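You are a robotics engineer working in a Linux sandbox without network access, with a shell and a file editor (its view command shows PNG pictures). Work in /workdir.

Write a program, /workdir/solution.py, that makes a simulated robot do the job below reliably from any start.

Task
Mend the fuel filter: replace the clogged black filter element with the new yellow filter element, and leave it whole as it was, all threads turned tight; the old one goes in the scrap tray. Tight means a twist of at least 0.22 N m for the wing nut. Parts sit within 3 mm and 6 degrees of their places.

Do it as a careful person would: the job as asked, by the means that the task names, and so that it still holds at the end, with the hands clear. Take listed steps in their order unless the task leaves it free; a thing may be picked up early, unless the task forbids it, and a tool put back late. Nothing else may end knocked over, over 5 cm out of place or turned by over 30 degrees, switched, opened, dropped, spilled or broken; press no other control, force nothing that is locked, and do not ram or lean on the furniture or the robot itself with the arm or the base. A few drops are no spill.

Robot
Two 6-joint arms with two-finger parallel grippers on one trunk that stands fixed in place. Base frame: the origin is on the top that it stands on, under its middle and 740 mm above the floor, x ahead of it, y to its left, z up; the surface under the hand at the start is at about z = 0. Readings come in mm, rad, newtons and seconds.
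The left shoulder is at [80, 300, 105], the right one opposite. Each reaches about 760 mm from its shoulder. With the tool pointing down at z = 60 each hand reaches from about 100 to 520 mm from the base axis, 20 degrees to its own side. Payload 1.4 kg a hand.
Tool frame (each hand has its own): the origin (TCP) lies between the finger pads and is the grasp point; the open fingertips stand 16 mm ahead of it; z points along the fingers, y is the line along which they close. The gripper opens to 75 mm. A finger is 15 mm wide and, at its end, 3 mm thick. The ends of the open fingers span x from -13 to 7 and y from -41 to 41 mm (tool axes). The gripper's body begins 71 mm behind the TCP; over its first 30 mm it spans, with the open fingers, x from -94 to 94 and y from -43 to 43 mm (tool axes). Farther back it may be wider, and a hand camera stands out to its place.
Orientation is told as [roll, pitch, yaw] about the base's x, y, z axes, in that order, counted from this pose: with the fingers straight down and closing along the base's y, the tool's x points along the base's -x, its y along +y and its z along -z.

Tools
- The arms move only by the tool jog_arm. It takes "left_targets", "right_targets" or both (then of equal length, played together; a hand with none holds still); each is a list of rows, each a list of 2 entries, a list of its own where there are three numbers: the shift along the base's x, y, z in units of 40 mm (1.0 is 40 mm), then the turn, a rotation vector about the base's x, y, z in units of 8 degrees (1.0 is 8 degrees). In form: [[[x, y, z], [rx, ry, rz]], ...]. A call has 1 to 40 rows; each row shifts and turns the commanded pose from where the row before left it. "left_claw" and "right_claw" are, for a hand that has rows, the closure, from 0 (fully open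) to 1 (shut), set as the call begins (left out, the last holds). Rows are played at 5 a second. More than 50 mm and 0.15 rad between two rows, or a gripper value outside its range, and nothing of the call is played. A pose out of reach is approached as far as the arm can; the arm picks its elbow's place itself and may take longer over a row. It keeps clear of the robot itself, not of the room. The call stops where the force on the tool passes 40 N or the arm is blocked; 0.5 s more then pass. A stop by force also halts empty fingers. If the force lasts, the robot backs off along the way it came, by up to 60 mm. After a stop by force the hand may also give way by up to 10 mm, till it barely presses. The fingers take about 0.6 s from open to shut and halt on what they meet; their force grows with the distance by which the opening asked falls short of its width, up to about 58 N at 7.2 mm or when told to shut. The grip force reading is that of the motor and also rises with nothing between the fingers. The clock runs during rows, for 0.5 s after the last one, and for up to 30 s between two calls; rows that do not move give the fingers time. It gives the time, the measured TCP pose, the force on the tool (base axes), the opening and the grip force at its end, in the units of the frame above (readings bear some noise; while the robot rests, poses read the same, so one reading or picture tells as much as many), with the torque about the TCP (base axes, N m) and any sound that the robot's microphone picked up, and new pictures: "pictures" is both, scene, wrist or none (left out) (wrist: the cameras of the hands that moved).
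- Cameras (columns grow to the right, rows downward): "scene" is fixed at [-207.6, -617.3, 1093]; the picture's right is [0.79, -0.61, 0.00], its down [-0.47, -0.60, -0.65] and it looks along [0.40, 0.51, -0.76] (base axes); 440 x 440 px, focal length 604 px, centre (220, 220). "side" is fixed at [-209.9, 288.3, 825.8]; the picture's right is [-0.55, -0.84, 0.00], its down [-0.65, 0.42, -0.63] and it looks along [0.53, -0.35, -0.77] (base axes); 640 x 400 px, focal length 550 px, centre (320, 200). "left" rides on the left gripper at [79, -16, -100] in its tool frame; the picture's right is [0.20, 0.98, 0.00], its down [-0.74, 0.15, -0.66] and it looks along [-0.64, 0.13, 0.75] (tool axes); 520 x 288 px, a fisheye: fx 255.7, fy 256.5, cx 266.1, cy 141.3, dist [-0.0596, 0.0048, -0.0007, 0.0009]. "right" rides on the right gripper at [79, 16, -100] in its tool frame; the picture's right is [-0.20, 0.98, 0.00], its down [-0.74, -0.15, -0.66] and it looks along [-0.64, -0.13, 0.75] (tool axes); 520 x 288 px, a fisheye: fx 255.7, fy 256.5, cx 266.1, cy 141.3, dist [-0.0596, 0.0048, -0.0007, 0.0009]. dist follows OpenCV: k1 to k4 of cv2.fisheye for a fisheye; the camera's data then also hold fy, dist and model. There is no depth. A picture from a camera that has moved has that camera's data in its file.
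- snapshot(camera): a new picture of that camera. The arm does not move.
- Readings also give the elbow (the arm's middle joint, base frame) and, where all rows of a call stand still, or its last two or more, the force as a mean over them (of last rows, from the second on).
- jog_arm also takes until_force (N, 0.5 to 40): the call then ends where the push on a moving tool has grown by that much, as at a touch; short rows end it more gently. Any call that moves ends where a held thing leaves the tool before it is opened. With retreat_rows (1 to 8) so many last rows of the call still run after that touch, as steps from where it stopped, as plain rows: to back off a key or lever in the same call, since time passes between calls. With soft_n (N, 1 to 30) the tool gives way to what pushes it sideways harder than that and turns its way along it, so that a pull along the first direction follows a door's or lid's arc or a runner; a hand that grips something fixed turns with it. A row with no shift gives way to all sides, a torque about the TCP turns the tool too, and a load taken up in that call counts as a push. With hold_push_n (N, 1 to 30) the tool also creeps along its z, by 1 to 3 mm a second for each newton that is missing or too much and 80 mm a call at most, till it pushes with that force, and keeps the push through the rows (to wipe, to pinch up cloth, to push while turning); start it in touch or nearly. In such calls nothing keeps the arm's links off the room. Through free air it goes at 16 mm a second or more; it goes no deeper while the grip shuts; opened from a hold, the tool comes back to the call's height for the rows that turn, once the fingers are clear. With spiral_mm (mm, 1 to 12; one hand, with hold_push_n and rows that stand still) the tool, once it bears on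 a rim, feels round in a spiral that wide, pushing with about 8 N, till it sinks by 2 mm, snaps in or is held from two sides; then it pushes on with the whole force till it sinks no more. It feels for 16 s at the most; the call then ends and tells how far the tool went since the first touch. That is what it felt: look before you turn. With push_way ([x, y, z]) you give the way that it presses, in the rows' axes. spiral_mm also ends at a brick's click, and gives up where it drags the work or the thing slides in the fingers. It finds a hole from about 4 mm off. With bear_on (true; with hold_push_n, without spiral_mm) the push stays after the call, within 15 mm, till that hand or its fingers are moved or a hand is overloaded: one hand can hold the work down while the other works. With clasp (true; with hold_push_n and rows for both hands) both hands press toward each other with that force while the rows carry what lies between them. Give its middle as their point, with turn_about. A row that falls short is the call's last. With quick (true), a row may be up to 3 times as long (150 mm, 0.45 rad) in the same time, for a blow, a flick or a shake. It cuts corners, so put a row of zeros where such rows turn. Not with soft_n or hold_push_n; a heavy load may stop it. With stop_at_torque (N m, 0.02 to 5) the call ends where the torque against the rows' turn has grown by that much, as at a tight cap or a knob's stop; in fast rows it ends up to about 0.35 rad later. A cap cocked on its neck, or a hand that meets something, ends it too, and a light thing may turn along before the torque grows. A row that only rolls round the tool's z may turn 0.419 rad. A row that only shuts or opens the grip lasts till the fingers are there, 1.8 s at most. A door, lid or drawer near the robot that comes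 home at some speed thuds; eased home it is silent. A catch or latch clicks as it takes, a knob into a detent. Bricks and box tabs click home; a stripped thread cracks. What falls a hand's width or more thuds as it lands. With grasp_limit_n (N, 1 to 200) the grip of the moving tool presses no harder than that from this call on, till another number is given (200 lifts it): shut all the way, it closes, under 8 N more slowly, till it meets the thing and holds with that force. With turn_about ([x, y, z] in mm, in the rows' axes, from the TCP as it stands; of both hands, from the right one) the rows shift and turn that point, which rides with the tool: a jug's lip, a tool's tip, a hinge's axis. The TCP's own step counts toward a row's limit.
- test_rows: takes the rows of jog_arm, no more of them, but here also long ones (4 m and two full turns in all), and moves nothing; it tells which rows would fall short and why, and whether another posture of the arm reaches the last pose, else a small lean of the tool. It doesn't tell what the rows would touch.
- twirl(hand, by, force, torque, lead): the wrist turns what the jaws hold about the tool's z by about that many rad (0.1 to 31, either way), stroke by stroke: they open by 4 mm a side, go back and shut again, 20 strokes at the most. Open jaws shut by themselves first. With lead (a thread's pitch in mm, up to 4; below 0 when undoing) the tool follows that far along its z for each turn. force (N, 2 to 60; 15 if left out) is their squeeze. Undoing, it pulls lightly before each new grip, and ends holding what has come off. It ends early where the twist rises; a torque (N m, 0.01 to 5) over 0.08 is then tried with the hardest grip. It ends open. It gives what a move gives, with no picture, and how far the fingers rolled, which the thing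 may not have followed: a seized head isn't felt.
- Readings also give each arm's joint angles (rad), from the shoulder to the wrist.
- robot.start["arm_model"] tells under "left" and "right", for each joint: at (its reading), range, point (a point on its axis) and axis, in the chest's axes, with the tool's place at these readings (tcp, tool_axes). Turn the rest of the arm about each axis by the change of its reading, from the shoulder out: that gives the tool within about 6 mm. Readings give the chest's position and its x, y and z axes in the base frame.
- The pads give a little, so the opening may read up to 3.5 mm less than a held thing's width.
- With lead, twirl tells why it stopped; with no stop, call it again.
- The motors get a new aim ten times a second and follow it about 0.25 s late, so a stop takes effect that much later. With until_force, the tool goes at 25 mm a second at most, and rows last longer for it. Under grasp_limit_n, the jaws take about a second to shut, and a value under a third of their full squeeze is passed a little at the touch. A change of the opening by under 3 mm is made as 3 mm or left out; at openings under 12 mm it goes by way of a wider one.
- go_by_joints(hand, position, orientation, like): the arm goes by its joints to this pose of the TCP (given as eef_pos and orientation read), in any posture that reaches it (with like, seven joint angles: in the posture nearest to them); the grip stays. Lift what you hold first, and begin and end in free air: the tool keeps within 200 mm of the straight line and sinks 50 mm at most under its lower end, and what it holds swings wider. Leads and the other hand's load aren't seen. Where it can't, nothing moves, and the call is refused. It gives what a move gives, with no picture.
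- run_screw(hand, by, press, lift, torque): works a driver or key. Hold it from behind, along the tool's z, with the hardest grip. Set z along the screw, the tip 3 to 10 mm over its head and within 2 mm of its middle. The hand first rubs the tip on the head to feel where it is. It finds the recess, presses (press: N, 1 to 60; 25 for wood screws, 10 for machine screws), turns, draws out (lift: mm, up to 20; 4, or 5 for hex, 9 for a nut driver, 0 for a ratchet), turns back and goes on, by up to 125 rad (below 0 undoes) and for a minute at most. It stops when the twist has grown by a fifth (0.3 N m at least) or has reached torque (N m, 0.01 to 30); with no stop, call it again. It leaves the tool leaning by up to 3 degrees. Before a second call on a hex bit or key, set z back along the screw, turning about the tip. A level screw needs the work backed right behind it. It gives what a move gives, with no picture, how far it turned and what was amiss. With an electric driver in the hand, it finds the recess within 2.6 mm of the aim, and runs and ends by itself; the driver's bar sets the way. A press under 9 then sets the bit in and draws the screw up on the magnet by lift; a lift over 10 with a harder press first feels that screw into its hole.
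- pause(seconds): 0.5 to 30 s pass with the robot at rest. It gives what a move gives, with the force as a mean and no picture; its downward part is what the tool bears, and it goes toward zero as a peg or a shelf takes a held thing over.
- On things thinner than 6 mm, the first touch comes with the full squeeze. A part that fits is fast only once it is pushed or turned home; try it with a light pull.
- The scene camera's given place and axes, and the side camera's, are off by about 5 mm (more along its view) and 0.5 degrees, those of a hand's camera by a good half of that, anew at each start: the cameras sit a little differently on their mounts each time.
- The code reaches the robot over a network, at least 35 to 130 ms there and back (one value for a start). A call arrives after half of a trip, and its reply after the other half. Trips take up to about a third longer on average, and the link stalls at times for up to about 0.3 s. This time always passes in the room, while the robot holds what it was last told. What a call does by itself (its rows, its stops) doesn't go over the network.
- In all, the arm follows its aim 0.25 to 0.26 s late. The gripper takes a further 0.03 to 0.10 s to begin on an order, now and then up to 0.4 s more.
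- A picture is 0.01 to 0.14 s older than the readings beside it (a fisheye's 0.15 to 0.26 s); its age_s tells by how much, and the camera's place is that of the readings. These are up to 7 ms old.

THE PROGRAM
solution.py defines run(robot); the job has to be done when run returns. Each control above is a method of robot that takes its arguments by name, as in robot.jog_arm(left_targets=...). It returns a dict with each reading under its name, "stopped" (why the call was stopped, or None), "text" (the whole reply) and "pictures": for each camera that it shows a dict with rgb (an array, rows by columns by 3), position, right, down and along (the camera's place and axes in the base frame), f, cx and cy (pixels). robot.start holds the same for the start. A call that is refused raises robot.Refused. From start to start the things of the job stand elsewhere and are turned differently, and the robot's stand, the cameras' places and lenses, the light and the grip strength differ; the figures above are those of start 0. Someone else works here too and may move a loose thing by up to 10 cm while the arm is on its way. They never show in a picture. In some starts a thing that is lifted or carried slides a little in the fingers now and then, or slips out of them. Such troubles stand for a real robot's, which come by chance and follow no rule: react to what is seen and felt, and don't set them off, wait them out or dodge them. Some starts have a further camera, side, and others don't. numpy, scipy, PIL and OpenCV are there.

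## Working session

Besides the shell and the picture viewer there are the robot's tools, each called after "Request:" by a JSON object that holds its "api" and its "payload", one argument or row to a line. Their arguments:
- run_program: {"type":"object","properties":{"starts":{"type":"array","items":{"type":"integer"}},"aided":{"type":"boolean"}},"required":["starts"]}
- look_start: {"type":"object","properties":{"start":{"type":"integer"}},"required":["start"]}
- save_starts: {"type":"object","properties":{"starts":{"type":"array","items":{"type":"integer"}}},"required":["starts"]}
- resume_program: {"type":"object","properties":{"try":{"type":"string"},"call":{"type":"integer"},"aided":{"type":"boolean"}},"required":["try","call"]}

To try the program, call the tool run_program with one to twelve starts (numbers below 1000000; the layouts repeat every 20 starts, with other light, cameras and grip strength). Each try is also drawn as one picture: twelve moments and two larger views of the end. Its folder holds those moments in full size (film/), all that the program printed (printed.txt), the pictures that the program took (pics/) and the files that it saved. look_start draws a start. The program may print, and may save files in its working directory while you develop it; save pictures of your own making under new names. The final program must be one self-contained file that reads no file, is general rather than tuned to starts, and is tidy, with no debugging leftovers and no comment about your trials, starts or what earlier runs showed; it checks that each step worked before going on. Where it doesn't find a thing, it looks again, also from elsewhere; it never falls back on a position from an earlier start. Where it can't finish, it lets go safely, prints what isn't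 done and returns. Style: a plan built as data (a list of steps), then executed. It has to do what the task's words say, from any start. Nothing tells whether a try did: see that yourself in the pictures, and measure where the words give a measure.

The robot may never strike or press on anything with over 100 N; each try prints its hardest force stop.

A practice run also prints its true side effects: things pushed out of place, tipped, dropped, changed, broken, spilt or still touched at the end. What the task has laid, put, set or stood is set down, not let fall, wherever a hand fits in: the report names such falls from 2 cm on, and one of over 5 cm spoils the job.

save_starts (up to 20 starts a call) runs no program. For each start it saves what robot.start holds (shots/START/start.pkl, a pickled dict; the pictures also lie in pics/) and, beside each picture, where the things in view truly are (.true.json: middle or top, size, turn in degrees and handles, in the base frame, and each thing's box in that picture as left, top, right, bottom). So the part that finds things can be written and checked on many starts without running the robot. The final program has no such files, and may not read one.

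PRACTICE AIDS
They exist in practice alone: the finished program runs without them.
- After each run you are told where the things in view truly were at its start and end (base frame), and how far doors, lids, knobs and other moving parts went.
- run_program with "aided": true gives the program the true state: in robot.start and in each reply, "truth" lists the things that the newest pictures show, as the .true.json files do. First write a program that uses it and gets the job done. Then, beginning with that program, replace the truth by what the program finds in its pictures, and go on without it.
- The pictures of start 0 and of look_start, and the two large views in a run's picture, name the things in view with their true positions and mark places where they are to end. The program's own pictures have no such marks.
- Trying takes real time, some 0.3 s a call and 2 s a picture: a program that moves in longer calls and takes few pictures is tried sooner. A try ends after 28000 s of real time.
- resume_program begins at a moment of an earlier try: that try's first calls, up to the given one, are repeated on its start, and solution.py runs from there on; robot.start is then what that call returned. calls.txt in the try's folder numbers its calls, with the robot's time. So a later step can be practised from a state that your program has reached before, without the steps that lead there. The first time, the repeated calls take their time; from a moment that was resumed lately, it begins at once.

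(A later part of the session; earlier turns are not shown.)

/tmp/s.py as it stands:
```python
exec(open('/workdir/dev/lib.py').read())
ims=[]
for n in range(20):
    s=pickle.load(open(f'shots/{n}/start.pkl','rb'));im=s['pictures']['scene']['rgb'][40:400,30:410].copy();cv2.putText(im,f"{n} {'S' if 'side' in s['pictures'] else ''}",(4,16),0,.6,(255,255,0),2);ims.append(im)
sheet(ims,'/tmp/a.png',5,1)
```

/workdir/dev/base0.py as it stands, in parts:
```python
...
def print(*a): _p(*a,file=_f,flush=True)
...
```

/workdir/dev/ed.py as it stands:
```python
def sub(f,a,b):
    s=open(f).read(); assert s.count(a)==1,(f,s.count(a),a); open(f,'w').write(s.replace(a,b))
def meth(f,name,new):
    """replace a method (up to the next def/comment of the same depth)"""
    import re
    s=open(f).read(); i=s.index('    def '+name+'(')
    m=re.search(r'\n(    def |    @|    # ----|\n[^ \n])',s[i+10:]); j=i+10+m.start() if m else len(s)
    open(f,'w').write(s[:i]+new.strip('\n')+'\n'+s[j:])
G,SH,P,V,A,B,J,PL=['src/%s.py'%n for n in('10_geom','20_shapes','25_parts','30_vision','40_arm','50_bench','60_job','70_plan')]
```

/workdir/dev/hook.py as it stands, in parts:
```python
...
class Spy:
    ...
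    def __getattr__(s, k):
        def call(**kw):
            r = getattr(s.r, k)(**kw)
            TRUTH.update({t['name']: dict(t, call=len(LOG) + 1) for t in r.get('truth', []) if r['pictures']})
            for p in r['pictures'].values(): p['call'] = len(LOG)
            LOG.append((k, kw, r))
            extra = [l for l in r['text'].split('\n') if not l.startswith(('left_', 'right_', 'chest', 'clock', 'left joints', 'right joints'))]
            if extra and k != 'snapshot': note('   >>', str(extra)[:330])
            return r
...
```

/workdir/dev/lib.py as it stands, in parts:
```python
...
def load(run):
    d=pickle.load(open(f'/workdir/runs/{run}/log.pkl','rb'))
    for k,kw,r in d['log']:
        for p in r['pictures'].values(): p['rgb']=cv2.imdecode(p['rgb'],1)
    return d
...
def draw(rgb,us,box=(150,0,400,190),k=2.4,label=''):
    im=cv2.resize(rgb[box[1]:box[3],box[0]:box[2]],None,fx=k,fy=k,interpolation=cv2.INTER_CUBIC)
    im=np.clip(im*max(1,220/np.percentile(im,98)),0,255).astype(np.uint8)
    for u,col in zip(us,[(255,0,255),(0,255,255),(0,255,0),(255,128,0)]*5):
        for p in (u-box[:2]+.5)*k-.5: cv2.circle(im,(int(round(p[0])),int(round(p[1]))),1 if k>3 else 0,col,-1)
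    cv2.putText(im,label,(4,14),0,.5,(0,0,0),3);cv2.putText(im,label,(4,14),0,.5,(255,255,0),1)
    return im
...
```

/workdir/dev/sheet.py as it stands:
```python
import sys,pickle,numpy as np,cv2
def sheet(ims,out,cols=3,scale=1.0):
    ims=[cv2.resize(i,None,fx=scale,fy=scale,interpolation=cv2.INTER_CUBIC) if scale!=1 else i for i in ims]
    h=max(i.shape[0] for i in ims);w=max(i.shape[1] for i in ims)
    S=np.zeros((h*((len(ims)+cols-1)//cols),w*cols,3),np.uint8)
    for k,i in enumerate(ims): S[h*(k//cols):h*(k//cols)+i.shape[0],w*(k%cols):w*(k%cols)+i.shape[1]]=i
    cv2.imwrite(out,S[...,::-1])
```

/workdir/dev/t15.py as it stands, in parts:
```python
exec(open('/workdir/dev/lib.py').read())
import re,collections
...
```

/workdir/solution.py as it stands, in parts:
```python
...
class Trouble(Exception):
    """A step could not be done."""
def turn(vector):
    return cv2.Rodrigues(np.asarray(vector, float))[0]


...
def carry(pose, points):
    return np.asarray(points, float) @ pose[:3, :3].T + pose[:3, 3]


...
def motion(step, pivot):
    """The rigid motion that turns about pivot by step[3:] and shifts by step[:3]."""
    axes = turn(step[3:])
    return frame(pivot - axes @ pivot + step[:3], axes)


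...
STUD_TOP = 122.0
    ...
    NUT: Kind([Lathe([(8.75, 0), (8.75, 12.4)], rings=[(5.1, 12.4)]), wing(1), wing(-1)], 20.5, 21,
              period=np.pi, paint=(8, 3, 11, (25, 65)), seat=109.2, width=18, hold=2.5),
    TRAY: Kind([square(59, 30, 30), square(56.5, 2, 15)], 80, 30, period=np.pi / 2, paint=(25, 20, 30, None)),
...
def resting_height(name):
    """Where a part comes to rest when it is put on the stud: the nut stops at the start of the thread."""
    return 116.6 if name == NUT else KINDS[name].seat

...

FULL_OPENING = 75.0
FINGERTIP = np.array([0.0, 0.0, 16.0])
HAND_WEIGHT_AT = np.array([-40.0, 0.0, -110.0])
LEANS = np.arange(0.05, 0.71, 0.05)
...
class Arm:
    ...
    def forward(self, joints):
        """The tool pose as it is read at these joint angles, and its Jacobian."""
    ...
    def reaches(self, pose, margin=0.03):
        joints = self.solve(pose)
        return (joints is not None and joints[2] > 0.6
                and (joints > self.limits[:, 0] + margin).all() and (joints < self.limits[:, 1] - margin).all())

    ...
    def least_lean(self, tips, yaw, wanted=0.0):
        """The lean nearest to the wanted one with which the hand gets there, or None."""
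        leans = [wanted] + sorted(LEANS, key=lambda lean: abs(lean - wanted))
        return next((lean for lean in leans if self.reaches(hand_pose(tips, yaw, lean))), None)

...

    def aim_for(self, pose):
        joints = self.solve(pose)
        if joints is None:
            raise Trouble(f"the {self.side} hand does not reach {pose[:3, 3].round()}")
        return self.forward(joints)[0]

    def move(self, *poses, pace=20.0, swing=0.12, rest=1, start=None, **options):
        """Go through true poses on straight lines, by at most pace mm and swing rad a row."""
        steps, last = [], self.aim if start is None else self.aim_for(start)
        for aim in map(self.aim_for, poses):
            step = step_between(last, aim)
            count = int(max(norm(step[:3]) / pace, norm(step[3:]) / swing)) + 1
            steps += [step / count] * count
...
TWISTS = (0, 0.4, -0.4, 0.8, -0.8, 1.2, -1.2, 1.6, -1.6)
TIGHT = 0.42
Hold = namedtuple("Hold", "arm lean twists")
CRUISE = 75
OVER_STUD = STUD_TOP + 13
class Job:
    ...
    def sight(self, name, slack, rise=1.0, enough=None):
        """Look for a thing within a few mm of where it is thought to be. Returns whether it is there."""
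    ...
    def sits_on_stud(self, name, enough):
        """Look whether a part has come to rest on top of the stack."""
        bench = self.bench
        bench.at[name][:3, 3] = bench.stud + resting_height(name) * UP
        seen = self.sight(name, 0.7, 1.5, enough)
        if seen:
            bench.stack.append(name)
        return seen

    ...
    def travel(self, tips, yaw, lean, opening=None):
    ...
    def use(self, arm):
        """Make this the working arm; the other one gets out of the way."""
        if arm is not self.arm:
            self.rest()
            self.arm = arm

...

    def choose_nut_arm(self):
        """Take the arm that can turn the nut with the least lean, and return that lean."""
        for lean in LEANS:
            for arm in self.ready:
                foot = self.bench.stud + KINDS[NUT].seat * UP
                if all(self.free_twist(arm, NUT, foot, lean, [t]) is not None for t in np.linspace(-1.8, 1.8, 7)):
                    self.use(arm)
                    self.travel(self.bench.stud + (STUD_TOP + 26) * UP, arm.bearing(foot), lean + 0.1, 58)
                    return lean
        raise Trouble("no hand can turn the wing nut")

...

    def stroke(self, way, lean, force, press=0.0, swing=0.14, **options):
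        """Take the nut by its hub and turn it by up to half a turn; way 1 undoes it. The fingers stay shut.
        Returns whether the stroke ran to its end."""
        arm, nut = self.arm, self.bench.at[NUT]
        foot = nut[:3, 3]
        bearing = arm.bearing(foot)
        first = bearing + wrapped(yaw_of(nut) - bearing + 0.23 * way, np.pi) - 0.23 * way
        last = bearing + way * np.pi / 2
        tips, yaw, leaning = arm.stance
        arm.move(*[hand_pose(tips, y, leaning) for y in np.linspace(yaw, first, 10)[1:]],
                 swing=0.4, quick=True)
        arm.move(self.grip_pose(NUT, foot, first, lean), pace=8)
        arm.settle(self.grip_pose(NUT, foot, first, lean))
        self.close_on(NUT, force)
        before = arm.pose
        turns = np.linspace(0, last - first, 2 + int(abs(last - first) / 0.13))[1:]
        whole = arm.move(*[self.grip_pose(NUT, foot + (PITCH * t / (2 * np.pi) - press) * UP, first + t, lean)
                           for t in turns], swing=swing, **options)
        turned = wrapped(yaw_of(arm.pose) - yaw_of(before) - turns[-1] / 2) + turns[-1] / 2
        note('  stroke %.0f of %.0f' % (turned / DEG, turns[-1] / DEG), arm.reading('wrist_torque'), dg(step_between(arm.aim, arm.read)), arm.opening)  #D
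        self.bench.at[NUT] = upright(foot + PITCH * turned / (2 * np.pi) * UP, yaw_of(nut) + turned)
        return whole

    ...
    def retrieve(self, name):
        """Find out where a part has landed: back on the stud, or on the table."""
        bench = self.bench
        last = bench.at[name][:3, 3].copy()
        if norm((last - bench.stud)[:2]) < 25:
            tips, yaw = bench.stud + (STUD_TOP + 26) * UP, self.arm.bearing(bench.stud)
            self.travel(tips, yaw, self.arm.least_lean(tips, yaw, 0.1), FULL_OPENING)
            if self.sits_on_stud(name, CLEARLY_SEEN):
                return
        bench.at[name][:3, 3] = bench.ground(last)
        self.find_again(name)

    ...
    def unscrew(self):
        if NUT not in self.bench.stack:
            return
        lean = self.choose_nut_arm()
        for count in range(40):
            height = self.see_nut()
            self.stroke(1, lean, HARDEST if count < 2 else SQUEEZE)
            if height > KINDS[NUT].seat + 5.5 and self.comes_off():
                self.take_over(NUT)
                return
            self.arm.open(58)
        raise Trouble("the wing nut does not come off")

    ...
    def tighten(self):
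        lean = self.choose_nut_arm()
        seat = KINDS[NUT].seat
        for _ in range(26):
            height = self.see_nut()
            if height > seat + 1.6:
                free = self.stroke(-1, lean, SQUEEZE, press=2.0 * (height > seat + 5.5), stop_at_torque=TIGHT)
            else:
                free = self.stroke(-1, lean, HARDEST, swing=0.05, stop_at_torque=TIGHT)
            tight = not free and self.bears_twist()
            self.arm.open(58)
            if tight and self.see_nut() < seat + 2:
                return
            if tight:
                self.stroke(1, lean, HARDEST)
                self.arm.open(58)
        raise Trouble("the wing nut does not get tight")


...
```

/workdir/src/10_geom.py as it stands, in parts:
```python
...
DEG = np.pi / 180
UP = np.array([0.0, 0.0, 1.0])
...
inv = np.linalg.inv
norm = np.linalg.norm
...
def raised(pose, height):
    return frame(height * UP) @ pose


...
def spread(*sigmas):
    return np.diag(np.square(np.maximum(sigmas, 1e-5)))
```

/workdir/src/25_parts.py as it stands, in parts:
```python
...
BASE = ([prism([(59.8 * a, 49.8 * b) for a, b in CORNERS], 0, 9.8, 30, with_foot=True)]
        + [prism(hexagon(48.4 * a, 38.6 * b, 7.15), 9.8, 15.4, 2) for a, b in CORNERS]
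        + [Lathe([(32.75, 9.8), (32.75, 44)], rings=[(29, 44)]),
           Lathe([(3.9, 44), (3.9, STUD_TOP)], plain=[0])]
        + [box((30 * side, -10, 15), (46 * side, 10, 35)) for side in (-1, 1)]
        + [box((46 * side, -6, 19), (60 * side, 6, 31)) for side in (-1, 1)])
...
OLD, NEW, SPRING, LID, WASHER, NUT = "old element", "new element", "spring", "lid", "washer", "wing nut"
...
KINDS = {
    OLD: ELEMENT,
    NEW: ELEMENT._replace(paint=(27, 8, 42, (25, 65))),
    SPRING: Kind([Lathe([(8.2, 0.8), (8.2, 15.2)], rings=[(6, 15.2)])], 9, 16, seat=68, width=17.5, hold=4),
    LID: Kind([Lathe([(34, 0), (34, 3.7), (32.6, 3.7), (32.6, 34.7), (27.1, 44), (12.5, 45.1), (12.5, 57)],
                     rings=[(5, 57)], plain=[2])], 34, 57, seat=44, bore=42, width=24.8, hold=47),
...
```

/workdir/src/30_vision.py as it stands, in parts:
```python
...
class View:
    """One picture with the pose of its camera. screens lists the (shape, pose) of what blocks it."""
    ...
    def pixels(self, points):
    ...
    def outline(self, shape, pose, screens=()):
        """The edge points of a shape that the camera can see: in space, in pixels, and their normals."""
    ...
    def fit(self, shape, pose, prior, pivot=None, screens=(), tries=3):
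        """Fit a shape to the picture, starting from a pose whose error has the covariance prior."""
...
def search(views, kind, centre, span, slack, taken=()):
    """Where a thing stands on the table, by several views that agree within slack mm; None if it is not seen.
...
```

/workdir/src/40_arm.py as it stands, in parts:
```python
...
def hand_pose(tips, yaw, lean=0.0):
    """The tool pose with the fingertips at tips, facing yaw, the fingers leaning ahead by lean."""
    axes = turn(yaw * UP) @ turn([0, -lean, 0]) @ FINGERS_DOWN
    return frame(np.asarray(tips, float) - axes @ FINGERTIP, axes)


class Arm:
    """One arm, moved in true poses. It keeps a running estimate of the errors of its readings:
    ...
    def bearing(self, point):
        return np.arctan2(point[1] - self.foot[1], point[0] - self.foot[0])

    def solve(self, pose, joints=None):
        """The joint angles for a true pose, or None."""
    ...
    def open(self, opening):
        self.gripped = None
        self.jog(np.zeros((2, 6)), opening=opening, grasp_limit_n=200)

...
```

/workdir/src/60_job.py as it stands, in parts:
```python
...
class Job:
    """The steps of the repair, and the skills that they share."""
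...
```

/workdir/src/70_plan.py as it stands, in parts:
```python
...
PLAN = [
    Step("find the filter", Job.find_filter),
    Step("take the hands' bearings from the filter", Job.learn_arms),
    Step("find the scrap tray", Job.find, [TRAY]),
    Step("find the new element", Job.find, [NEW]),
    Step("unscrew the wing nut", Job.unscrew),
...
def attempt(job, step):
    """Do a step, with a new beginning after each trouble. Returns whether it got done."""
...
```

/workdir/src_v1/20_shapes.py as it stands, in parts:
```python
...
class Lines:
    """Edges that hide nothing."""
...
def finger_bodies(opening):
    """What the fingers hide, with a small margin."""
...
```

Request:
{"api": "run_program", "payload": {
  "starts": [25,35,19,11,27],
  "aided": true
}}

```text
start 25: the program ran to its end; ended at 1184 s after 531 calls; force stops 0; side effects: none; picture: runs/018_start25/film.png
truly, at the start (base frame, mm): yellow filter element middle [145.0, 44.0, 25.0], turned -151.0 degrees; filter lid middle [290.0, 14.0, 73.0], turned -89.0 degrees; nylon sealing washer middle [290.0, 14.0, 105.0], turned -89.0 degrees; wing nut middle [290.0, 14.0, 120.0], turned -89.0 degrees; scrap top [229.0, -117.0, 4.0], turned -98.0 degrees; pump barrel middle [371.0, -252.0, 36.0], turned -89.0 degrees; delivery valve middle [372.0, -308.0, 23.0], turned -89.0 degrees; pump barrel middle [326.0, -253.0, 36.0], turned -89.0 degrees; copper washer middle [373.0, -360.0, 21.0], turned -89.0 degrees; delivery valve middle [327.0, -309.0, 23.0], turned -89.0 degrees; copper washer middle [328.0, -361.0, 21.0], turned -89.0 degrees; parts board middle [305.0, -331.0, 22.0], turned -89.0 degrees; pump barrel middle [281.0, -253.0, 36.0], turned -89.0 degrees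; delivery valve middle [282.0, -309.0, 23.0], turned -89.0 degrees; valve spring middle [373.0, -410.0, 22.0], turned -89.0 degrees; copper washer middle [283.0, -361.0, 21.0], turned -89.0 degrees
truly, at the end (base frame, mm): yellow filter element middle [289.0, 14.0, 43.0], turned -130.0 degrees; filter lid middle [290.0, 14.0, 73.0], turned -89.0 degrees; nylon sealing washer middle [290.0, 14.0, 105.0], turned -93.0 degrees; wing nut middle [290.0, 14.0, 120.0], turned -54.0 degrees; clogged black filter element middle [226.0, -115.0, 29.0], turned -113.0 degrees; scrap top [229.0, -117.0, 4.0], turned -98.0 degrees; copper washer middle [283.0, -361.0, 21.0], turned -89.0 degrees; delivery valve middle [282.0, -309.0, 23.0], turned -89.0 degrees; copper washer middle [238.0, -362.0, 21.0], turned -89.0 degrees; pump barrel middle [281.0, -253.0, 36.0], turned -89.0 degrees; delivery valve middle [237.0, -310.0, 23.0], turned -89.0 degrees; pump barrel middle [236.0, -254.0, 36.0], turned -89.0 degrees; copper washer middle [328.0, -361.0, 21.0], turned -89.0 degrees; delivery valve middle [327.0, -309.0, 23.0], turned -89.0 degrees; parts board middle [305.0, -331.0, 22.0], turned -89.0 degrees; pump barrel middle [326.0, -253.0, 36.0], turned -89.0 degrees
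Done: the filter has its new element, the wing nut is tight, the old element is in the scrap tray.

start 35: the program ran to its end; ended at 1189 s after 523 calls; force stops 0; side effects: none; picture: runs/018_start35/film.png
truly, at the start (base frame, mm): yellow filter element middle [121.0, 46.0, 25.0], turned 86.0 degrees; filter lid middle [258.0, -14.0, 73.0], turned -92.0 degrees; nylon sealing washer middle [258.0, -14.0, 105.0], turned -92.0 degrees; wing nut middle [258.0, -14.0, 120.0], turned -92.0 degrees; scrap top [296.0, -150.0, 4.0], turned -85.0 degrees; pump barrel middle [327.0, -284.0, 36.0], turned -92.0 degrees; delivery valve middle [325.0, -340.0, 23.0], turned -92.0 degrees; pump barrel middle [282.0, -282.0, 36.0], turned -92.0 degrees; copper washer middle [323.0, -392.0, 21.0], turned -92.0 degrees; delivery valve middle [280.0, -338.0, 23.0], turned -92.0 degrees; pump barrel middle [237.0, -281.0, 36.0], turned -92.0 degrees; copper washer middle [278.0, -390.0, 21.0], turned -92.0 degrees; parts board middle [257.0, -359.0, 22.0], turned -92.0 degrees; valve spring middle [322.0, -442.0, 22.0], turned -92.0 degrees; delivery valve middle [235.0, -337.0, 23.0], turned -92.0 degrees; scrap tray middle [296.0, -150.0, 15.0], turned -85.0 degrees
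truly, at the end (base frame, mm): yellow filter element middle [257.0, -15.0, 43.0], turned 61.0 degrees; filter lid middle [257.0, -14.0, 73.0], turned -92.0 degrees; nylon sealing washer middle [258.0, -14.0, 105.0], turned 173.0 degrees; wing nut middle [258.0, -14.0, 120.0], turned 56.0 degrees; clogged black filter element middle [296.0, -151.0, 29.0], turned -114.0 degrees; scrap top [296.0, -150.0, 4.0], turned -85.0 degrees; pump barrel middle [282.0, -282.0, 36.0], turned -92.0 degrees; pump barrel middle [327.0, -284.0, 36.0], turned -92.0 degrees; delivery valve middle [280.0, -338.0, 23.0], turned -92.0 degrees; pump barrel middle [237.0, -281.0, 36.0], turned -92.0 degrees; delivery valve middle [325.0, -340.0, 23.0], turned -92.0 degrees; copper washer middle [278.0, -390.0, 21.0], turned -92.0 degrees; delivery valve middle [235.0, -337.0, 23.0], turned -92.0 degrees; parts board middle [257.0, -359.0, 22.0], turned -92.0 degrees; copper washer middle [323.0, -392.0, 21.0], turned -92.0 degrees; copper washer middle [233.0, -389.0, 21.0], turned -92.0 degrees
Done: the filter has its new element, the wing nut is tight, the old element is in the scrap tray.

start 19: the program ran to its end; ended at 1130 s after 525 calls; force stops 0; side effects: none; picture: runs/018_start19/film.png
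truly, at the start (base frame, mm): yellow filter element middle [136.0, 3.0, 25.0], turned -12.0 degrees; filter lid middle [246.0, 48.0, 73.0], turned -85.0 degrees; nylon sealing washer middle [246.0, 48.0, 105.0], turned -85.0 degrees; wing nut middle [246.0, 48.0, 120.0], turned -85.0 degrees; scrap top [237.0, -116.0, 4.0], turned -82.0 degrees; copper washer middle [359.0, -318.0, 21.0], turned -85.0 degrees; delivery valve middle [354.0, -266.0, 23.0], turned -85.0 degrees; valve spring middle [363.0, -368.0, 22.0], turned -85.0 degrees; pump barrel middle [348.0, -210.0, 36.0], turned -85.0 degrees; copper washer middle [314.0, -322.0, 21.0], turned -85.0 degrees; delivery valve middle [309.0, -271.0, 23.0], turned -85.0 degrees; valve spring middle [319.0, -372.0, 22.0], turned -85.0 degrees; pump barrel middle [303.0, -215.0, 36.0], turned -85.0 degrees; parts board middle [289.0, -295.0, 22.0], turned -85.0 degrees; copper washer middle [269.0, -327.0, 21.0], turned -85.0 degrees; delivery valve middle [264.0, -275.0, 23.0], turned -85.0 degrees
truly, at the end (base frame, mm): yellow filter element middle [245.0, 48.0, 43.0], turned 9.0 degrees; filter lid middle [246.0, 48.0, 73.0], turned -88.0 degrees; nylon sealing washer middle [246.0, 47.0, 105.0], turned -92.0 degrees; wing nut middle [246.0, 48.0, 120.0], turned -54.0 degrees; clogged black filter element middle [231.0, -118.0, 29.0], turned -100.0 degrees; scrap top [237.0, -116.0, 4.0], turned -82.0 degrees; copper washer middle [269.0, -327.0, 21.0], turned -85.0 degrees; copper washer middle [224.0, -331.0, 21.0], turned -85.0 degrees; valve spring middle [274.0, -376.0, 22.0], turned -85.0 degrees; valve spring middle [229.0, -381.0, 22.0], turned -85.0 degrees; copper washer middle [314.0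, -322.0, 21.0], turned -85.0 degrees; valve spring middle [319.0, -372.0, 22.0], turned -85.0 degrees; delivery valve middle [264.0, -275.0, 23.0], turned -85.0 degrees; delivery valve middle [219.0, -279.0, 23.0], turned -85.0 degrees; parts board middle [289.0, -295.0, 22.0], turned -85.0 degrees; delivery valve middle [309.0, -271.0, 23.0], turned -85.0 degrees
Done: the filter has its new element, the wing nut is tight, the old element is in the scrap tray.

start 11: the program ran to its end; ended at 110 s after 47 calls; force stops 0; side effects: none; picture: runs/018_start11/film.png
truly, at the start (base frame, mm): yellow filter element middle [284.0, 160.0, 25.0], turned -119.0 degrees; filter lid middle [290.0, -50.0, 73.0], turned -88.0 degrees; nylon sealing washer middle [290.0, -50.0, 105.0], turned -88.0 degrees; wing nut middle [290.0, -50.0, 120.0], turned -88.0 degrees; scrap top [382.0, -183.0, 4.0], turned -76.0 degrees; pump barrel middle [376.0, -315.0, 36.0], turned -88.0 degrees; pump barrel middle [331.0, -316.0, 36.0], turned -88.0 degrees; delivery valve middle [377.0, -371.0, 23.0], turned -88.0 degrees; pump barrel middle [286.0, -317.0, 36.0], turned -88.0 degrees; delivery valve middle [332.0, -372.0, 23.0], turned -88.0 degrees; parts board middle [310.0, -395.0, 22.0], turned -88.0 degrees; copper washer middle [379.0, -423.0, 21.0], turned -88.0 degrees; scrap tray middle [382.0, -183.0, 15.0], turned -76.0 degrees; delivery valve middle [287.0, -373.0, 23.0], turned -88.0 degrees; copper washer middle [334.0, -424.0, 21.0], turned -88.0 degrees; pump barrel middle [241.0, -319.0, 36.0], turned -88.0 degrees
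truly, at the end (base frame, mm): yellow filter element middle [284.0, 160.0, 25.0], turned -119.0 degrees; filter lid middle [290.0, -50.0, 73.0], turned -88.0 degrees; nylon sealing washer middle [290.0, -50.0, 105.0], turned -88.0 degrees; wing nut middle [290.0, -50.0, 120.0], turned -88.0 degrees; scrap top [382.0, -183.0, 4.0], turned -76.0 degrees; pump barrel middle [286.0, -317.0, 36.0], turned -88.0 degrees; pump barrel middle [241.0, -319.0, 36.0], turned -88.0 degrees; pump barrel middle [331.0, -316.0, 36.0], turned -88.0 degrees; delivery valve middle [287.0, -373.0, 23.0], turned -88.0 degrees; delivery valve middle [242.0, -375.0, 23.0], turned -88.0 degrees; parts board middle [310.0, -395.0, 22.0], turned -88.0 degrees; delivery valve middle [332.0, -372.0, 23.0], turned -88.0 degrees; pump barrel middle [376.0, -315.0, 36.0], turned -88.0 degrees; copper washer middle [289.0, -425.0, 21.0], turned -88.0 degrees; copper washer middle [244.0, -426.0, 21.0], turned -88.0 degrees; copper washer middle [334.0, -424.0, 21.0], turned -88.0 degrees
Trouble in 'unscrew the wing nut': no hand can turn the wing nut
Trouble in 'unscrew the wing nut': no hand can turn the wing nut
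Trouble in 'unscrew the wing nut': no hand can turn the wing nut
Trouble in 'unscrew the wing nut': no hand can turn the wing nut
Trouble in 'unscrew the wing nut': no hand can turn the wing nut
Not done: unscrew the wing nut; lay the wing nut aside; lay the washer aside; lay the lid aside; lay the spring aside; put the old element in the scrap tray; put the new element on the stud; put the spring on the stud; put the lid on the stud; put the washer on the stud; put the wing nut on the stud; turn the wing nut tight; take the hands away

start 27: the program ran to its end; ended at 1089 s after 529 calls; force stops 0; side effects: none; picture: runs/018_start27/film.png
truly, at the start (base frame, mm): yellow filter element middle [223.0, 350.0, 25.0], turned 173.0 degrees; filter lid middle [292.0, 132.0, 73.0], turned -95.0 degrees; nylon sealing washer middle [292.0, 132.0, 105.0], turned -95.0 degrees; wing nut middle [292.0, 132.0, 120.0], turned -95.0 degrees; scrap top [193.0, 5.0, 4.0], turned -125.0 degrees; valve spring middle [329.0, -298.0, 22.0], turned -95.0 degrees; copper washer middle [333.0, -248.0, 21.0], turned -95.0 degrees; valve spring middle [284.0, -294.0, 22.0], turned -95.0 degrees; delivery valve middle [338.0, -197.0, 23.0], turned -95.0 degrees; copper washer middle [289.0, -244.0, 21.0], turned -95.0 degrees; delivery valve middle [294.0, -192.0, 23.0], turned -95.0 degrees; pump barrel middle [344.0, -141.0, 36.0], turned -95.0 degrees; fuel filter leaflet middle [575.0, 220.0, 133.0], turned -105.0 degrees; valve spring middle [239.0, -290.0, 22.0], turned -95.0 degrees; copper washer middle [244.0, -240.0, 21.0], turned -95.0 degrees; parts board middle [269.0, -212.0, 22.0], turned -95.0 degrees
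truly, at the end (base frame, mm): yellow filter element middle [291.0, 132.0, 43.0], turned 74.0 degrees; filter lid middle [291.0, 132.0, 73.0], turned -99.0 degrees; nylon sealing washer middle [292.0, 133.0, 105.0], turned -102.0 degrees; wing nut middle [292.0, 132.0, 120.0], turned -37.0 degrees; clogged black filter element middle [194.0, 4.0, 29.0], turned -125.0 degrees; scrap top [193.0, 5.0, 4.0], turned -125.0 degrees; valve spring middle [284.0, -294.0, 22.0], turned -95.0 degrees; valve spring middle [239.0, -290.0, 22.0], turned -95.0 degrees; valve spring middle [329.0, -298.0, 22.0], turned -95.0 degrees; valve spring middle [194.0, -285.0, 22.0], turned -95.0 degrees; copper washer middle [289.0, -244.0, 21.0], turned -95.0 degrees; copper washer middle [244.0, -240.0, 21.0], turned -95.0 degrees; valve holder middle [162.0, -393.0, 24.0], turned -95.0 degrees; copper washer middle [333.0, -248.0, 21.0], turned -95.0 degrees; copper washer middle [199.0, -236.0, 21.0], turned -95.0 degrees; delivery valve middle [294.0, -192.0, 23.0], turned -95.0 degrees
Done: the filter has its new element, the wing nut is tight, the old element is in the scrap tray.
```

```bash
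cd /workdir; ls runs | tail -6; grep -h "clutter" runs/018*/out.txt | awk '{printf "%s ", $3}'; echo; grep -h " height " runs/018*/out.txt | awk '{printf "%s ", $3}'; echo; grep -h settled runs/018*/out.txt | tr -d '[]' | python3 -c "
import sys,numpy as np
a=np.array([l.split()[2:5] for l in sys.stdin],float);print(len(a),a.std(0),a.min(0),a.max(0))"; grep -h ">>" runs/018*/out.txt | sed 's/^\[[0-9]*\]//; s/[0-9.-]\+/N/g' | cut -c1-200 | sort | uniq -c | sort -rn | head -8; grep -h " filter " runs/018_start11/out.txt | cut -c1-200; grep -h "locate" runs/018*/out.txt | cut -c1-70; tail -qn1 runs/018*/out.txt
```

```text
017_start25
018_start11
018_start19
018_start25
018_start27
018_start35
0.000 0.000 0.000 0.000 0.000 0.000 0.000 0.000 0.000 0.000 0.000 0.000 0.000 0.000 0.000 0.004 0.000 
-1.8 -1.3 -1.4 -1.5 4.3 -1.3 -1.1 -1.4 -1.1 -1.6 -0.8 -1.0 -0.6 -0.2 -0.2 -0.3 -0.1 -0.2 -2.8 0.3 -0.1 -1.7 -2.1 
142 [0.4315435  0.45551916 0.63965345] [-1.28 -1.46 -1.65] [0.97 1.28 1.86]
    122     >> ['every row is in reach']
      3     >> ['stopped in row N (left hand): the torque grew by the amount asked; the commanded pose is now the measured one']
      1     >> ['the left tool went since the first touch: [N, N, N]', 'stopped in row N (left hand): it sank and bears again, or is held from two sides; the commanded pose is now the measured one']
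      1     >> ['stopped in row N (right hand): the torque grew by the amount asked; the commanded pose is now the measured one']
      1     >> ['right hand would fall short: row N, N (row N: the arm would meet the other arm; short by N mm and N rad; no clear posture reaches the last pose from here; it does with the tool turned by [N, 
      1     >> ['right hand would fall short: row N, N (row N: the arm would meet the other arm; short by N mm and N rad; no clear posture reaches the last pose from here)']
      1     >> ['right hand out of reach, approached as far as the arm can: row N (row N: joint N at its end (N is at the shoulder); short by N mm and N rad)']
      1     >> ['left hand would fall short: row N, N (row N: the arm would meet the other arm; short by N mm and N rad; another posture of the arm reaches the last pose)']
[2]   filter [294.27 -53.99   0.  ] -88.15626720195577 ([290.0, -50.0, 73.0], -88.0, 0) {'scene': array([0., 0., 0.]), 'side': array([0., 0., 0.])}
[39]   locate scrap tray err [-0.6  0.3  0. ] tilt 0/None
[41]   locate new element err [-1.7  0.1  0. ] tilt 0/0
[41]   locate scrap tray err [-1.  -2.2  0. ] tilt 0/None
[43]   locate new element err [-0.4 -0.   0. ] tilt 0/0
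[39]   locate scrap tray err [-2.1  1.  -0. ] tilt 0/None
[41]   locate new element err [ 1.3  0.8 -0. ] tilt 0/0
[39]   locate scrap tray err [-0.5 -1.   0. ] tilt 0/None
[41]   locate new element err [-3.   0.5  0. ] tilt 0/0
[43]   locate scrap tray err [-1.  -1.9 -0. ] tilt 0/None
[45]   locate new element err [-0.  -3.4 -0. ] tilt 0/0
[47] cpu 32.353043487
[525] cpu 50.414374427999995
[531] cpu 51.469238776
[529] cpu 48.774314123
[523] cpu 53.254364367
```

```bash
cd /workdir && cat >> dev/lib.py <<'E'
def off(*a): return ''
def tr(*a): return ''
class Done(Exception): pass
class Replay:
    """feeds a log's replies back, so that the program's state at a call can be examined"""
    class Refused(Exception): pass
    def __init__(s,d,upto=None): s.start=d['start'];s.log=[l for l in d['log'][:upto] if l[0]!='test_rows'];s.i=0
    def __getattr__(s,k):
        def call(**kw):
            if k=='test_rows': return {'text':''}
            if s.i>=len(s.log): raise Done
            assert s.log[s.i][0]==k,(s.i,k);s.i+=1;return s.log[s.i-1][2]
        return call
def replay(run,upto=None,steps=99):
    global note
    keep=note;note=lambda *a:None
    job=Job(Replay(load(run),upto))
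    try:
        for st in PLAN[:steps]: attempt(job,st)
    except Done: pass
    note=keep;return job
E
python3 - <<'E'
exec(open('/workdir/dev/lib.py').read())
job=replay('018_start11',steps=2)
st=job.bench.stud
for arm in job.arms:
    print(arm.side,norm(st-arm.foot),arm.limits.T,arm.errors[:10]/DEG)
    for z in(112,127,138):
        print(z,[arm.solve(hand_pose(st+z*UP,arm.bearing(st)+t,.05))[[2,3,5]] for t in(-1.8,0,1.8)])
arm=Arm(job.robot,'left')
for d in (200,260,300,340,380,420): print(d,[arm.solve(hand_pose(arm.foot+[d,0,z],0,0))[[2,3]] for z in(112,127,138,182)])
E
```

```text
Traceback (most recent call last):
  File "<stdin>", line 2, in <module>
  File "<string>", line 48, in replay
  File "<string>", line 1513, in attempt
  File "<string>", line 1378, in find_filter
  File "<string>", line 644, in move
  File "<string>", line 620, in jog
KeyError: 'text'
```

```bash
cd /workdir && sed -i "s/return s.log\[s.i-1\]\[2\]/return {'text':'',**s.log[s.i-1][2]}/" dev/lib.py && sed -i "/r.pop('text', None)/d" dev/hook.py && sed -i "s/if extra and k != 'snapshot'/if extra and k != 'snapshot' and 'every row' not in extra[0]/" dev/hook.py && python3 - <<'E'
exec(open('/workdir/dev/lib.py').read())
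job=replay('018_start11',steps=2)
st=job.bench.stud
for arm in job.arms:
    print(arm.side,norm(st-arm.foot),arm.limits.T,arm.errors[:10]/DEG)
    for z in(112,127,138):
        print(z,[arm.solve(hand_pose(st+z*UP,arm.bearing(st)+t,.05))[[2,3,5]] for t in(-1.8,0,1.8)])
arm=Arm(job.robot,'left')
for d in (200,260,300,340,380): print(d,[arm.solve(hand_pose(arm.foot+[d,0,z],0,0))[[2,3]] for z in(112,127,138,182)])
E
```

```text
left 424.3571345406604 [[-2.58 -1.54  0.03 -1.54  0.03 -2.06]
 [ 3.02  2.06  3.05  1.54  3.11  2.06]] [-0.11 -0.07 -0.4   1.43 -0.13  2.39  0.56  0.79 -0.64  0.95]
112 [array([ 1.07,  1.47, -1.75]), array([ 0.69,  1.57, -0.04]), array([1.07, 1.47, 1.68])]
127 [array([ 0.99,  1.54, -1.75]), array([ 0.52,  1.68, -0.04]), array([0.99, 1.54, 1.68])]Traceback (most recent call last):
  File "<stdin>", line 7, in <module>
TypeError: 'NoneType' object is not subscriptable
```

```bash
cd /workdir && python3 - <<'E'
exec(open('/workdir/dev/lib.py').read())
job=replay('018_start11',steps=2)
st=job.bench.stud
q=lambda j:None if j is None else j[[2,3,5]].round(2).tolist()
for arm in job.arms[1:]:
    print(arm.side,norm(st-arm.foot),arm.errors[:10]/DEG,arm.errors[10:13])
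    for z in(112,127,138):
        print(z,[q(arm.solve(hand_pose(st+z*UP,arm.bearing(st)+t,.05))) for t in(-1.8,-1.2,0,1.2,1.8)])
arm=Arm(job.robot,'left')
for d in (200,260,300,340,380): print(d,[q(arm.solve(hand_pose(arm.foot+[d,0,z],0,0))) for z in(112,127,138,182)])
E
```

```text
right 339.7132863076685 [ 0.09 -0.35 -0.25 -2.15  1.91 -0.67  0.33  0.83  0.76  0.54] [-0.25 -4.56  2.65]
112 [[1.53, 1.4, 1.71], [1.43, 1.39, 1.12], [1.32, 1.4, 0.01], [1.43, 1.4, -1.1], [1.52, 1.4, -1.69]]
127 [[1.46, 1.46, 1.71], [1.36, 1.46, 1.12], [1.25, 1.46, 0.01], [1.36, 1.46, -1.1], [1.46, 1.46, -1.69]]
138 [[1.41, 1.51, 1.71], [1.31, 1.5, 1.12], [1.2, 1.51, 0.01], [1.31, 1.5, -1.1], [1.41, 1.51, -1.69]]
200 [[1.9, 1.33, -0.0], [1.84, 1.39, -0.0], [1.79, 1.44, -0.0], [1.59, 1.61, -0.0]]
260 [[1.67, 1.34, -0.0], [1.61, 1.4, -0.0], [1.56, 1.44, -0.0], [1.35, 1.62, -0.0]]
300 [[1.49, 1.37, -0.0], [1.42, 1.43, -0.0], [1.37, 1.47, -0.0], [1.13, 1.67, -0.0]]
340 [[1.26, 1.43, -0.0], [1.19, 1.49, -0.0], [1.13, 1.54, -0.0], [0.83, 1.77, -0.0]]
380 [[0.96, 1.53, -0.0], [0.86, 1.61, -0.0], [0.78, 1.67, -0.0], None]
```

```bash
cd /workdir && cat > dev/t15.py <<'E'
exec(open('/workdir/dev/lib.py').read())
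import re,collections
R=collections.defaultdict(list);ims=[]
top=[Lines(KINDS[WASHER].shape[0].rings[1:])]
for run in sorted(glob.glob('runs/01[56]*')):
    d=load(run[5:]);L=open(run+'/out.txt').read()
    for nx in (WASHER,LID):
        m=re.search(r'\[(\d+)\] STEP (lay|put) the '+nx,L)
        if not m: continue
        f=[f for f in d['fits'] if f['name']=='base' and f['fish'] and f['call']>=int(m[1])]
        if not f: continue
        f=f[0];B=f['pose0'];C=B@inv(f['pose']);r=d['log'][f['call']][2];side=list(r['pictures'])[0]
        v=View(r['pictures'][side],C@f['cam'],[(finger_bodies(r[side+'_gripper_width']),C@f['hand'])])
        sc=[(BASE,B),(KINDS[LID].shape,raised(B,44))]
        a=v.fit(KINDS[WASHER].shape,raised(B,101),spread(.7,.7,1.5,.005,.005,.1),screens=sc)
        b=v.fit(top,raised(B,101),spread(.5,.5,.4,.005,.005,.1),screens=sc)
        c=v.fit(KINDS[WASHER].shape,raised(B,101),spread(.5,.5,.3,.005,.005,.1),screens=sc)
        R[nx].append([a.score,norm(a.step[:2]),a.step[2],b.score,c.score,norm(c.step[:2])])
        if len(ims)<8:
            m=v.pixels(B[:3,3]+105*UP).astype(int);ims.append(draw(v.lens['rgb'],[v.outline(KINDS[WASHER].shape,a.pose,sc)[1]],box=(m[0]-35,m[1]-35,m[0]+35,m[1]+35),k=2.8))
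for k,v in R.items(): print(k,np.sort(v,0)[[0,1,len(v)//2,-2,-1]].T,sep='\n')
sheet(ims,'/tmp/a.png',8)
E
python3 dev/t15.py
```

```text
washer
[[ 0.36  0.4   0.48  0.65  0.69]
 [ 0.04  0.04  0.39  0.67  0.77]
 [-0.02 -0.01  0.5   0.78  1.  ]
 [ 0.44  0.45  0.53  0.65  0.7 ]
 [ 0.36  0.4   0.45  0.67  0.68]
 [ 0.03  0.13  0.38  0.62  0.63]]
lid
[[ 0.17  0.17  0.4   0.53  0.54]
 [ 0.22  0.37  1.33  1.59  1.61]
 [-5.29 -5.08 -4.64 -0.24  0.83]
 [ 0.06  0.06  0.12  0.19  0.2 ]
 [ 0.1   0.1   0.22  0.28  0.29]
 [ 0.18  0.22  0.39  0.61  0.63]]
```

View /tmp/a.png

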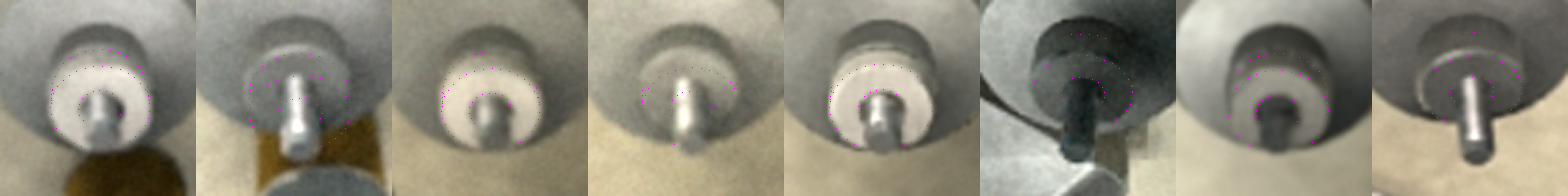

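```bash
cd /workdir && python3 - <<'E'
exec(open('dev/ed.py').read())
sub(J,'''        seen = self.sight(name, 0.7, 1.5, enough)
''','''        seen = self.sight(name, 0.7, 1.5, enough) and bench.at[name][2, 3] > resting_height(name) - 3
''')
meth(A,'aim_for','''
    def aim_for(self, pose):
        """The pose to command for a true one. Where the wrist would be at its end, the hand tips outward a little."""
        outward = turn(self.bearing(pose[:3, 3]) * UP) @ [0, -1, 0]
        for _ in range(8):
            joints = self.solve(pose)
            excess = 0.1 if joints is None else joints[WRIST] - self.limits[WRIST, 1] + 0.015
            if excess < 0.004:
                return self.forward(joints)[0]
            pose = motion(np.r_[0, 0, 0, 0.6 * excess * outward], carry(pose, FINGERTIP)) @ pose
        raise Trouble(f"the {self.side} hand does not reach {pose[:3, 3].round()}")
''')
sub(A,'FULL_OPENING = 75.0\n','FULL_OPENING = 75.0\nELBOW, WRIST = 2, 3\n')
sub(A,'joints[2] > 0.6','joints[ELBOW] > 0.6')
meth(J,'choose_nut_arm','''
    def hover_over_stud(self, opening):
        tips, yaw = self.bench.stud + (STUD_TOP + 26) * UP, self.arm.bearing(self.bench.stud)
        self.travel(tips, yaw, self.arm.least_lean(tips, yaw, 0.15), opening)

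    def approach_nut(self):
        """Bring the nearer hand over the nut."""
        self.use(min(self.ready, key=lambda arm: norm(arm.foot - self.bench.stud)))
        self.hover_over_stud(NUT_GAPE)
''')
sub(J,'''            tips, yaw = bench.stud + (STUD_TOP + 26) * UP, self.arm.bearing(bench.stud)
            self.travel(tips, yaw, self.arm.least_lean(tips, yaw, 0.1), FULL_OPENING)
''','''            self.hover_over_stud(FULL_OPENING)
''')
s=open(J).read()
s=s.replace('lean = self.choose_nut_arm()','self.approach_nut()').replace('open(58)','open(NUT_GAPE)').replace('stroke(1, lean, ','stroke(1, ').replace('stroke(-1, lean, ','stroke(-1, ').replace('def stroke(self, way, lean, ','def stroke(self, way, ')
s=s.replace('first, lean)','first, NUT_LEAN)').replace('first + t, lean)','first + t, NUT_LEAN)').replace('TIGHT = 0.42\n','TIGHT = 0.42\nNUT_GAPE, NUT_LEAN = 58, 0.05\n')
open(J,'w').write(s)
sub(P,'width=18, hold=2.5','width=18, hold=3')
E
cat > final.sh <<'E'
#!/bin/sh
cd /workdir; cat src/[1-8]*.py | grep -v '#D$' > solution.py; python3 -m py_compile solution.py
E
chmod +x final.sh; ./final.sh; grep -n "note(" solution.py; wc -l solution.py
```

```text
1513 solution.py
```

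Request:
{"api": "run_program", "payload": {
  "starts": [11,41]
}}

```text
start 11: the program ran to its end; ended at 405 s after 178 calls; force stops 0; side effects: ff nut is still touched; picture: runs/019_start11/film.png
truly, at the start (base frame, mm): yellow filter element middle [284.0, 160.0, 25.0], turned -119.0 degrees; filter lid middle [290.0, -50.0, 73.0], turned -88.0 degrees; nylon sealing washer middle [290.0, -50.0, 105.0], turned -88.0 degrees; wing nut middle [290.0, -50.0, 120.0], turned -88.0 degrees; scrap top [382.0, -183.0, 4.0], turned -76.0 degrees; pump barrel middle [376.0, -315.0, 36.0], turned -88.0 degrees; pump barrel middle [331.0, -316.0, 36.0], turned -88.0 degrees; delivery valve middle [377.0, -371.0, 23.0], turned -88.0 degrees; pump barrel middle [286.0, -317.0, 36.0], turned -88.0 degrees; delivery valve middle [332.0, -372.0, 23.0], turned -88.0 degrees; parts board middle [310.0, -395.0, 22.0], turned -88.0 degrees; copper washer middle [379.0, -423.0, 21.0], turned -88.0 degrees; scrap tray middle [382.0, -183.0, 15.0], turned -76.0 degrees; delivery valve middle [287.0, -373.0, 23.0], turned -88.0 degrees; copper washer middle [334.0, -424.0, 21.0], turned -88.0 degrees; pump barrel middle [241.0, -319.0, 36.0], turned -88.0 degrees
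truly, at the end (base frame, mm): yellow filter element middle [284.0, 160.0, 25.0], turned -119.0 degrees; filter lid middle [290.0, -50.0, 73.0], turned -88.0 degrees; nylon sealing washer middle [290.0, -50.0, 105.0], turned -88.0 degrees; wing nut middle [290.0, -50.0, 144.0], turned -45.0 degrees; scrap top [382.0, -183.0, 4.0], turned -76.0 degrees; scrap tray middle [382.0, -183.0, 15.0], turned -76.0 degrees; pump barrel middle [286.0, -317.0, 36.0], turned -88.0 degrees; pump barrel middle [331.0, -316.0, 36.0], turned -88.0 degrees; pump barrel middle [241.0, -319.0, 36.0], turned -88.0 degrees; pump barrel middle [376.0, -315.0, 36.0], turned -88.0 degrees; fuel filter leaflet middle [600.0, -69.0, 133.0], turned -82.0 degrees; delivery valve middle [287.0, -373.0, 23.0], turned -88.0 degrees; delivery valve middle [332.0, -372.0, 23.0], turned -88.0 degrees; delivery valve middle [242.0, -375.0, 23.0], turned -88.0 degrees; parts board middle [310.0, -395.0, 22.0], turned -88.0 degrees; delivery valve middle [377.0, -371.0, 23.0], turned -88.0 degrees
Trouble in 'lay the wing nut aside': the right hand finds no way to [189. -68.  79.]
Trouble in 'lay the wing nut aside': the right hand finds no way to [189. -68.  79.]
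Trouble in 'lay the wing nut aside': the right hand finds no way to [189. -68.  79.]
Trouble in 'lay the wing nut aside': the right hand finds no way to [189. -68.  79.]
Trouble in 'lay the wing nut aside': the right hand finds no way to [189. -68.  79.]
Trouble in 'let go safely': the right hand finds no way to [189. -68.  79.]
Trouble in 'let go safely': the right hand finds no way to [189. -68.  79.]
Trouble in 'let go safely': the right hand finds no way to [189. -68.  79.]
Trouble in 'let go safely': the right hand finds no way to [189. -68.  79.]
Trouble in 'let go safely': the right hand finds no way to [189. -68.  79.]
Trouble in 'take the hands away': the right hand finds no way to [ 271. -343.  150.]
Trouble in 'take the hands away': the right hand finds no way to [189. -68.  79.]
Trouble in 'take the hands away': the right hand finds no way to [189. -68.  79.]
Trouble in 'take the hands away': the right hand finds no way to [189. -68.  79.]
Trouble in 'take the hands away': the right hand finds no way to [189. -68.  79.]
Not done: lay the wing nut aside; lay the washer aside; lay the lid aside; lay the spring aside; put the old element in the scrap tray; put the new element on the stud; put the spring on the stud; put the lid on the stud; put the washer on the stud; put the wing nut on the stud; turn the wing nut tight; take the hands away

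start 41: the program ran to its end; ended at 1062 s after 485 calls; force stops 0; side effects: none; picture: runs/019_start41/film.png
truly, at the start (base frame, mm): yellow filter element middle [213.0, 137.0, 25.0], turned -176.0 degrees; filter lid middle [295.0, 26.0, 73.0], turned -93.0 degrees; nylon sealing washer middle [295.0, 26.0, 105.0], turned -93.0 degrees; wing nut middle [295.0, 26.0, 120.0], turned -93.0 degrees; scrap top [266.0, -121.0, 4.0], turned -83.0 degrees; pump barrel middle [360.0, -244.0, 36.0], turned -93.0 degrees; delivery valve middle [358.0, -300.0, 23.0], turned -93.0 degrees; copper washer middle [355.0, -352.0, 21.0], turned -93.0 degrees; pump barrel middle [315.0, -242.0, 36.0], turned -93.0 degrees; delivery valve middle [313.0, -298.0, 23.0], turned -93.0 degrees; copper washer middle [311.0, -350.0, 21.0], turned -93.0 degrees; valve spring middle [353.0, -402.0, 22.0], turned -93.0 degrees; parts board middle [289.0, -319.0, 22.0], turned -93.0 degrees; pump barrel middle [271.0, -240.0, 36.0], turned -93.0 degrees; delivery valve middle [268.0, -296.0, 23.0], turned -93.0 degrees; valve spring middle [308.0, -400.0, 22.0], turned -93.0 degrees
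truly, at the end (base frame, mm): yellow filter element middle [296.0, 25.0, 43.0], turned -177.0 degrees; filter lid middle [295.0, 26.0, 73.0], turned -91.0 degrees; nylon sealing washer middle [295.0, 26.0, 105.0], turned -92.0 degrees; wing nut middle [295.0, 26.0, 120.0], turned -53.0 degrees; clogged black filter element middle [267.0, -118.0, 29.0], turned -107.0 degrees; scrap top [266.0, -121.0, 4.0], turned -83.0 degrees; copper washer middle [266.0, -348.0, 21.0], turned -93.0 degrees; delivery valve middle [268.0, -296.0, 23.0], turned -93.0 degrees; copper washer middle [221.0, -346.0, 21.0], turned -93.0 degrees; copper washer middle [311.0, -350.0, 21.0], turned -93.0 degrees; pump barrel middle [271.0, -240.0, 36.0], turned -93.0 degrees; delivery valve middle [223.0, -294.0, 23.0], turned -93.0 degrees; delivery valve middle [313.0, -298.0, 23.0], turned -93.0 degrees; valve spring middle [263.0, -398.0, 22.0], turned -93.0 degrees; parts board middle [289.0, -319.0, 22.0], turned -93.0 degrees; pump barrel middle [226.0, -238.0, 36.0], turned -93.0 degrees
Done: the filter has its new element, the wing nut is tight, the old element is in the scrap tray.
```

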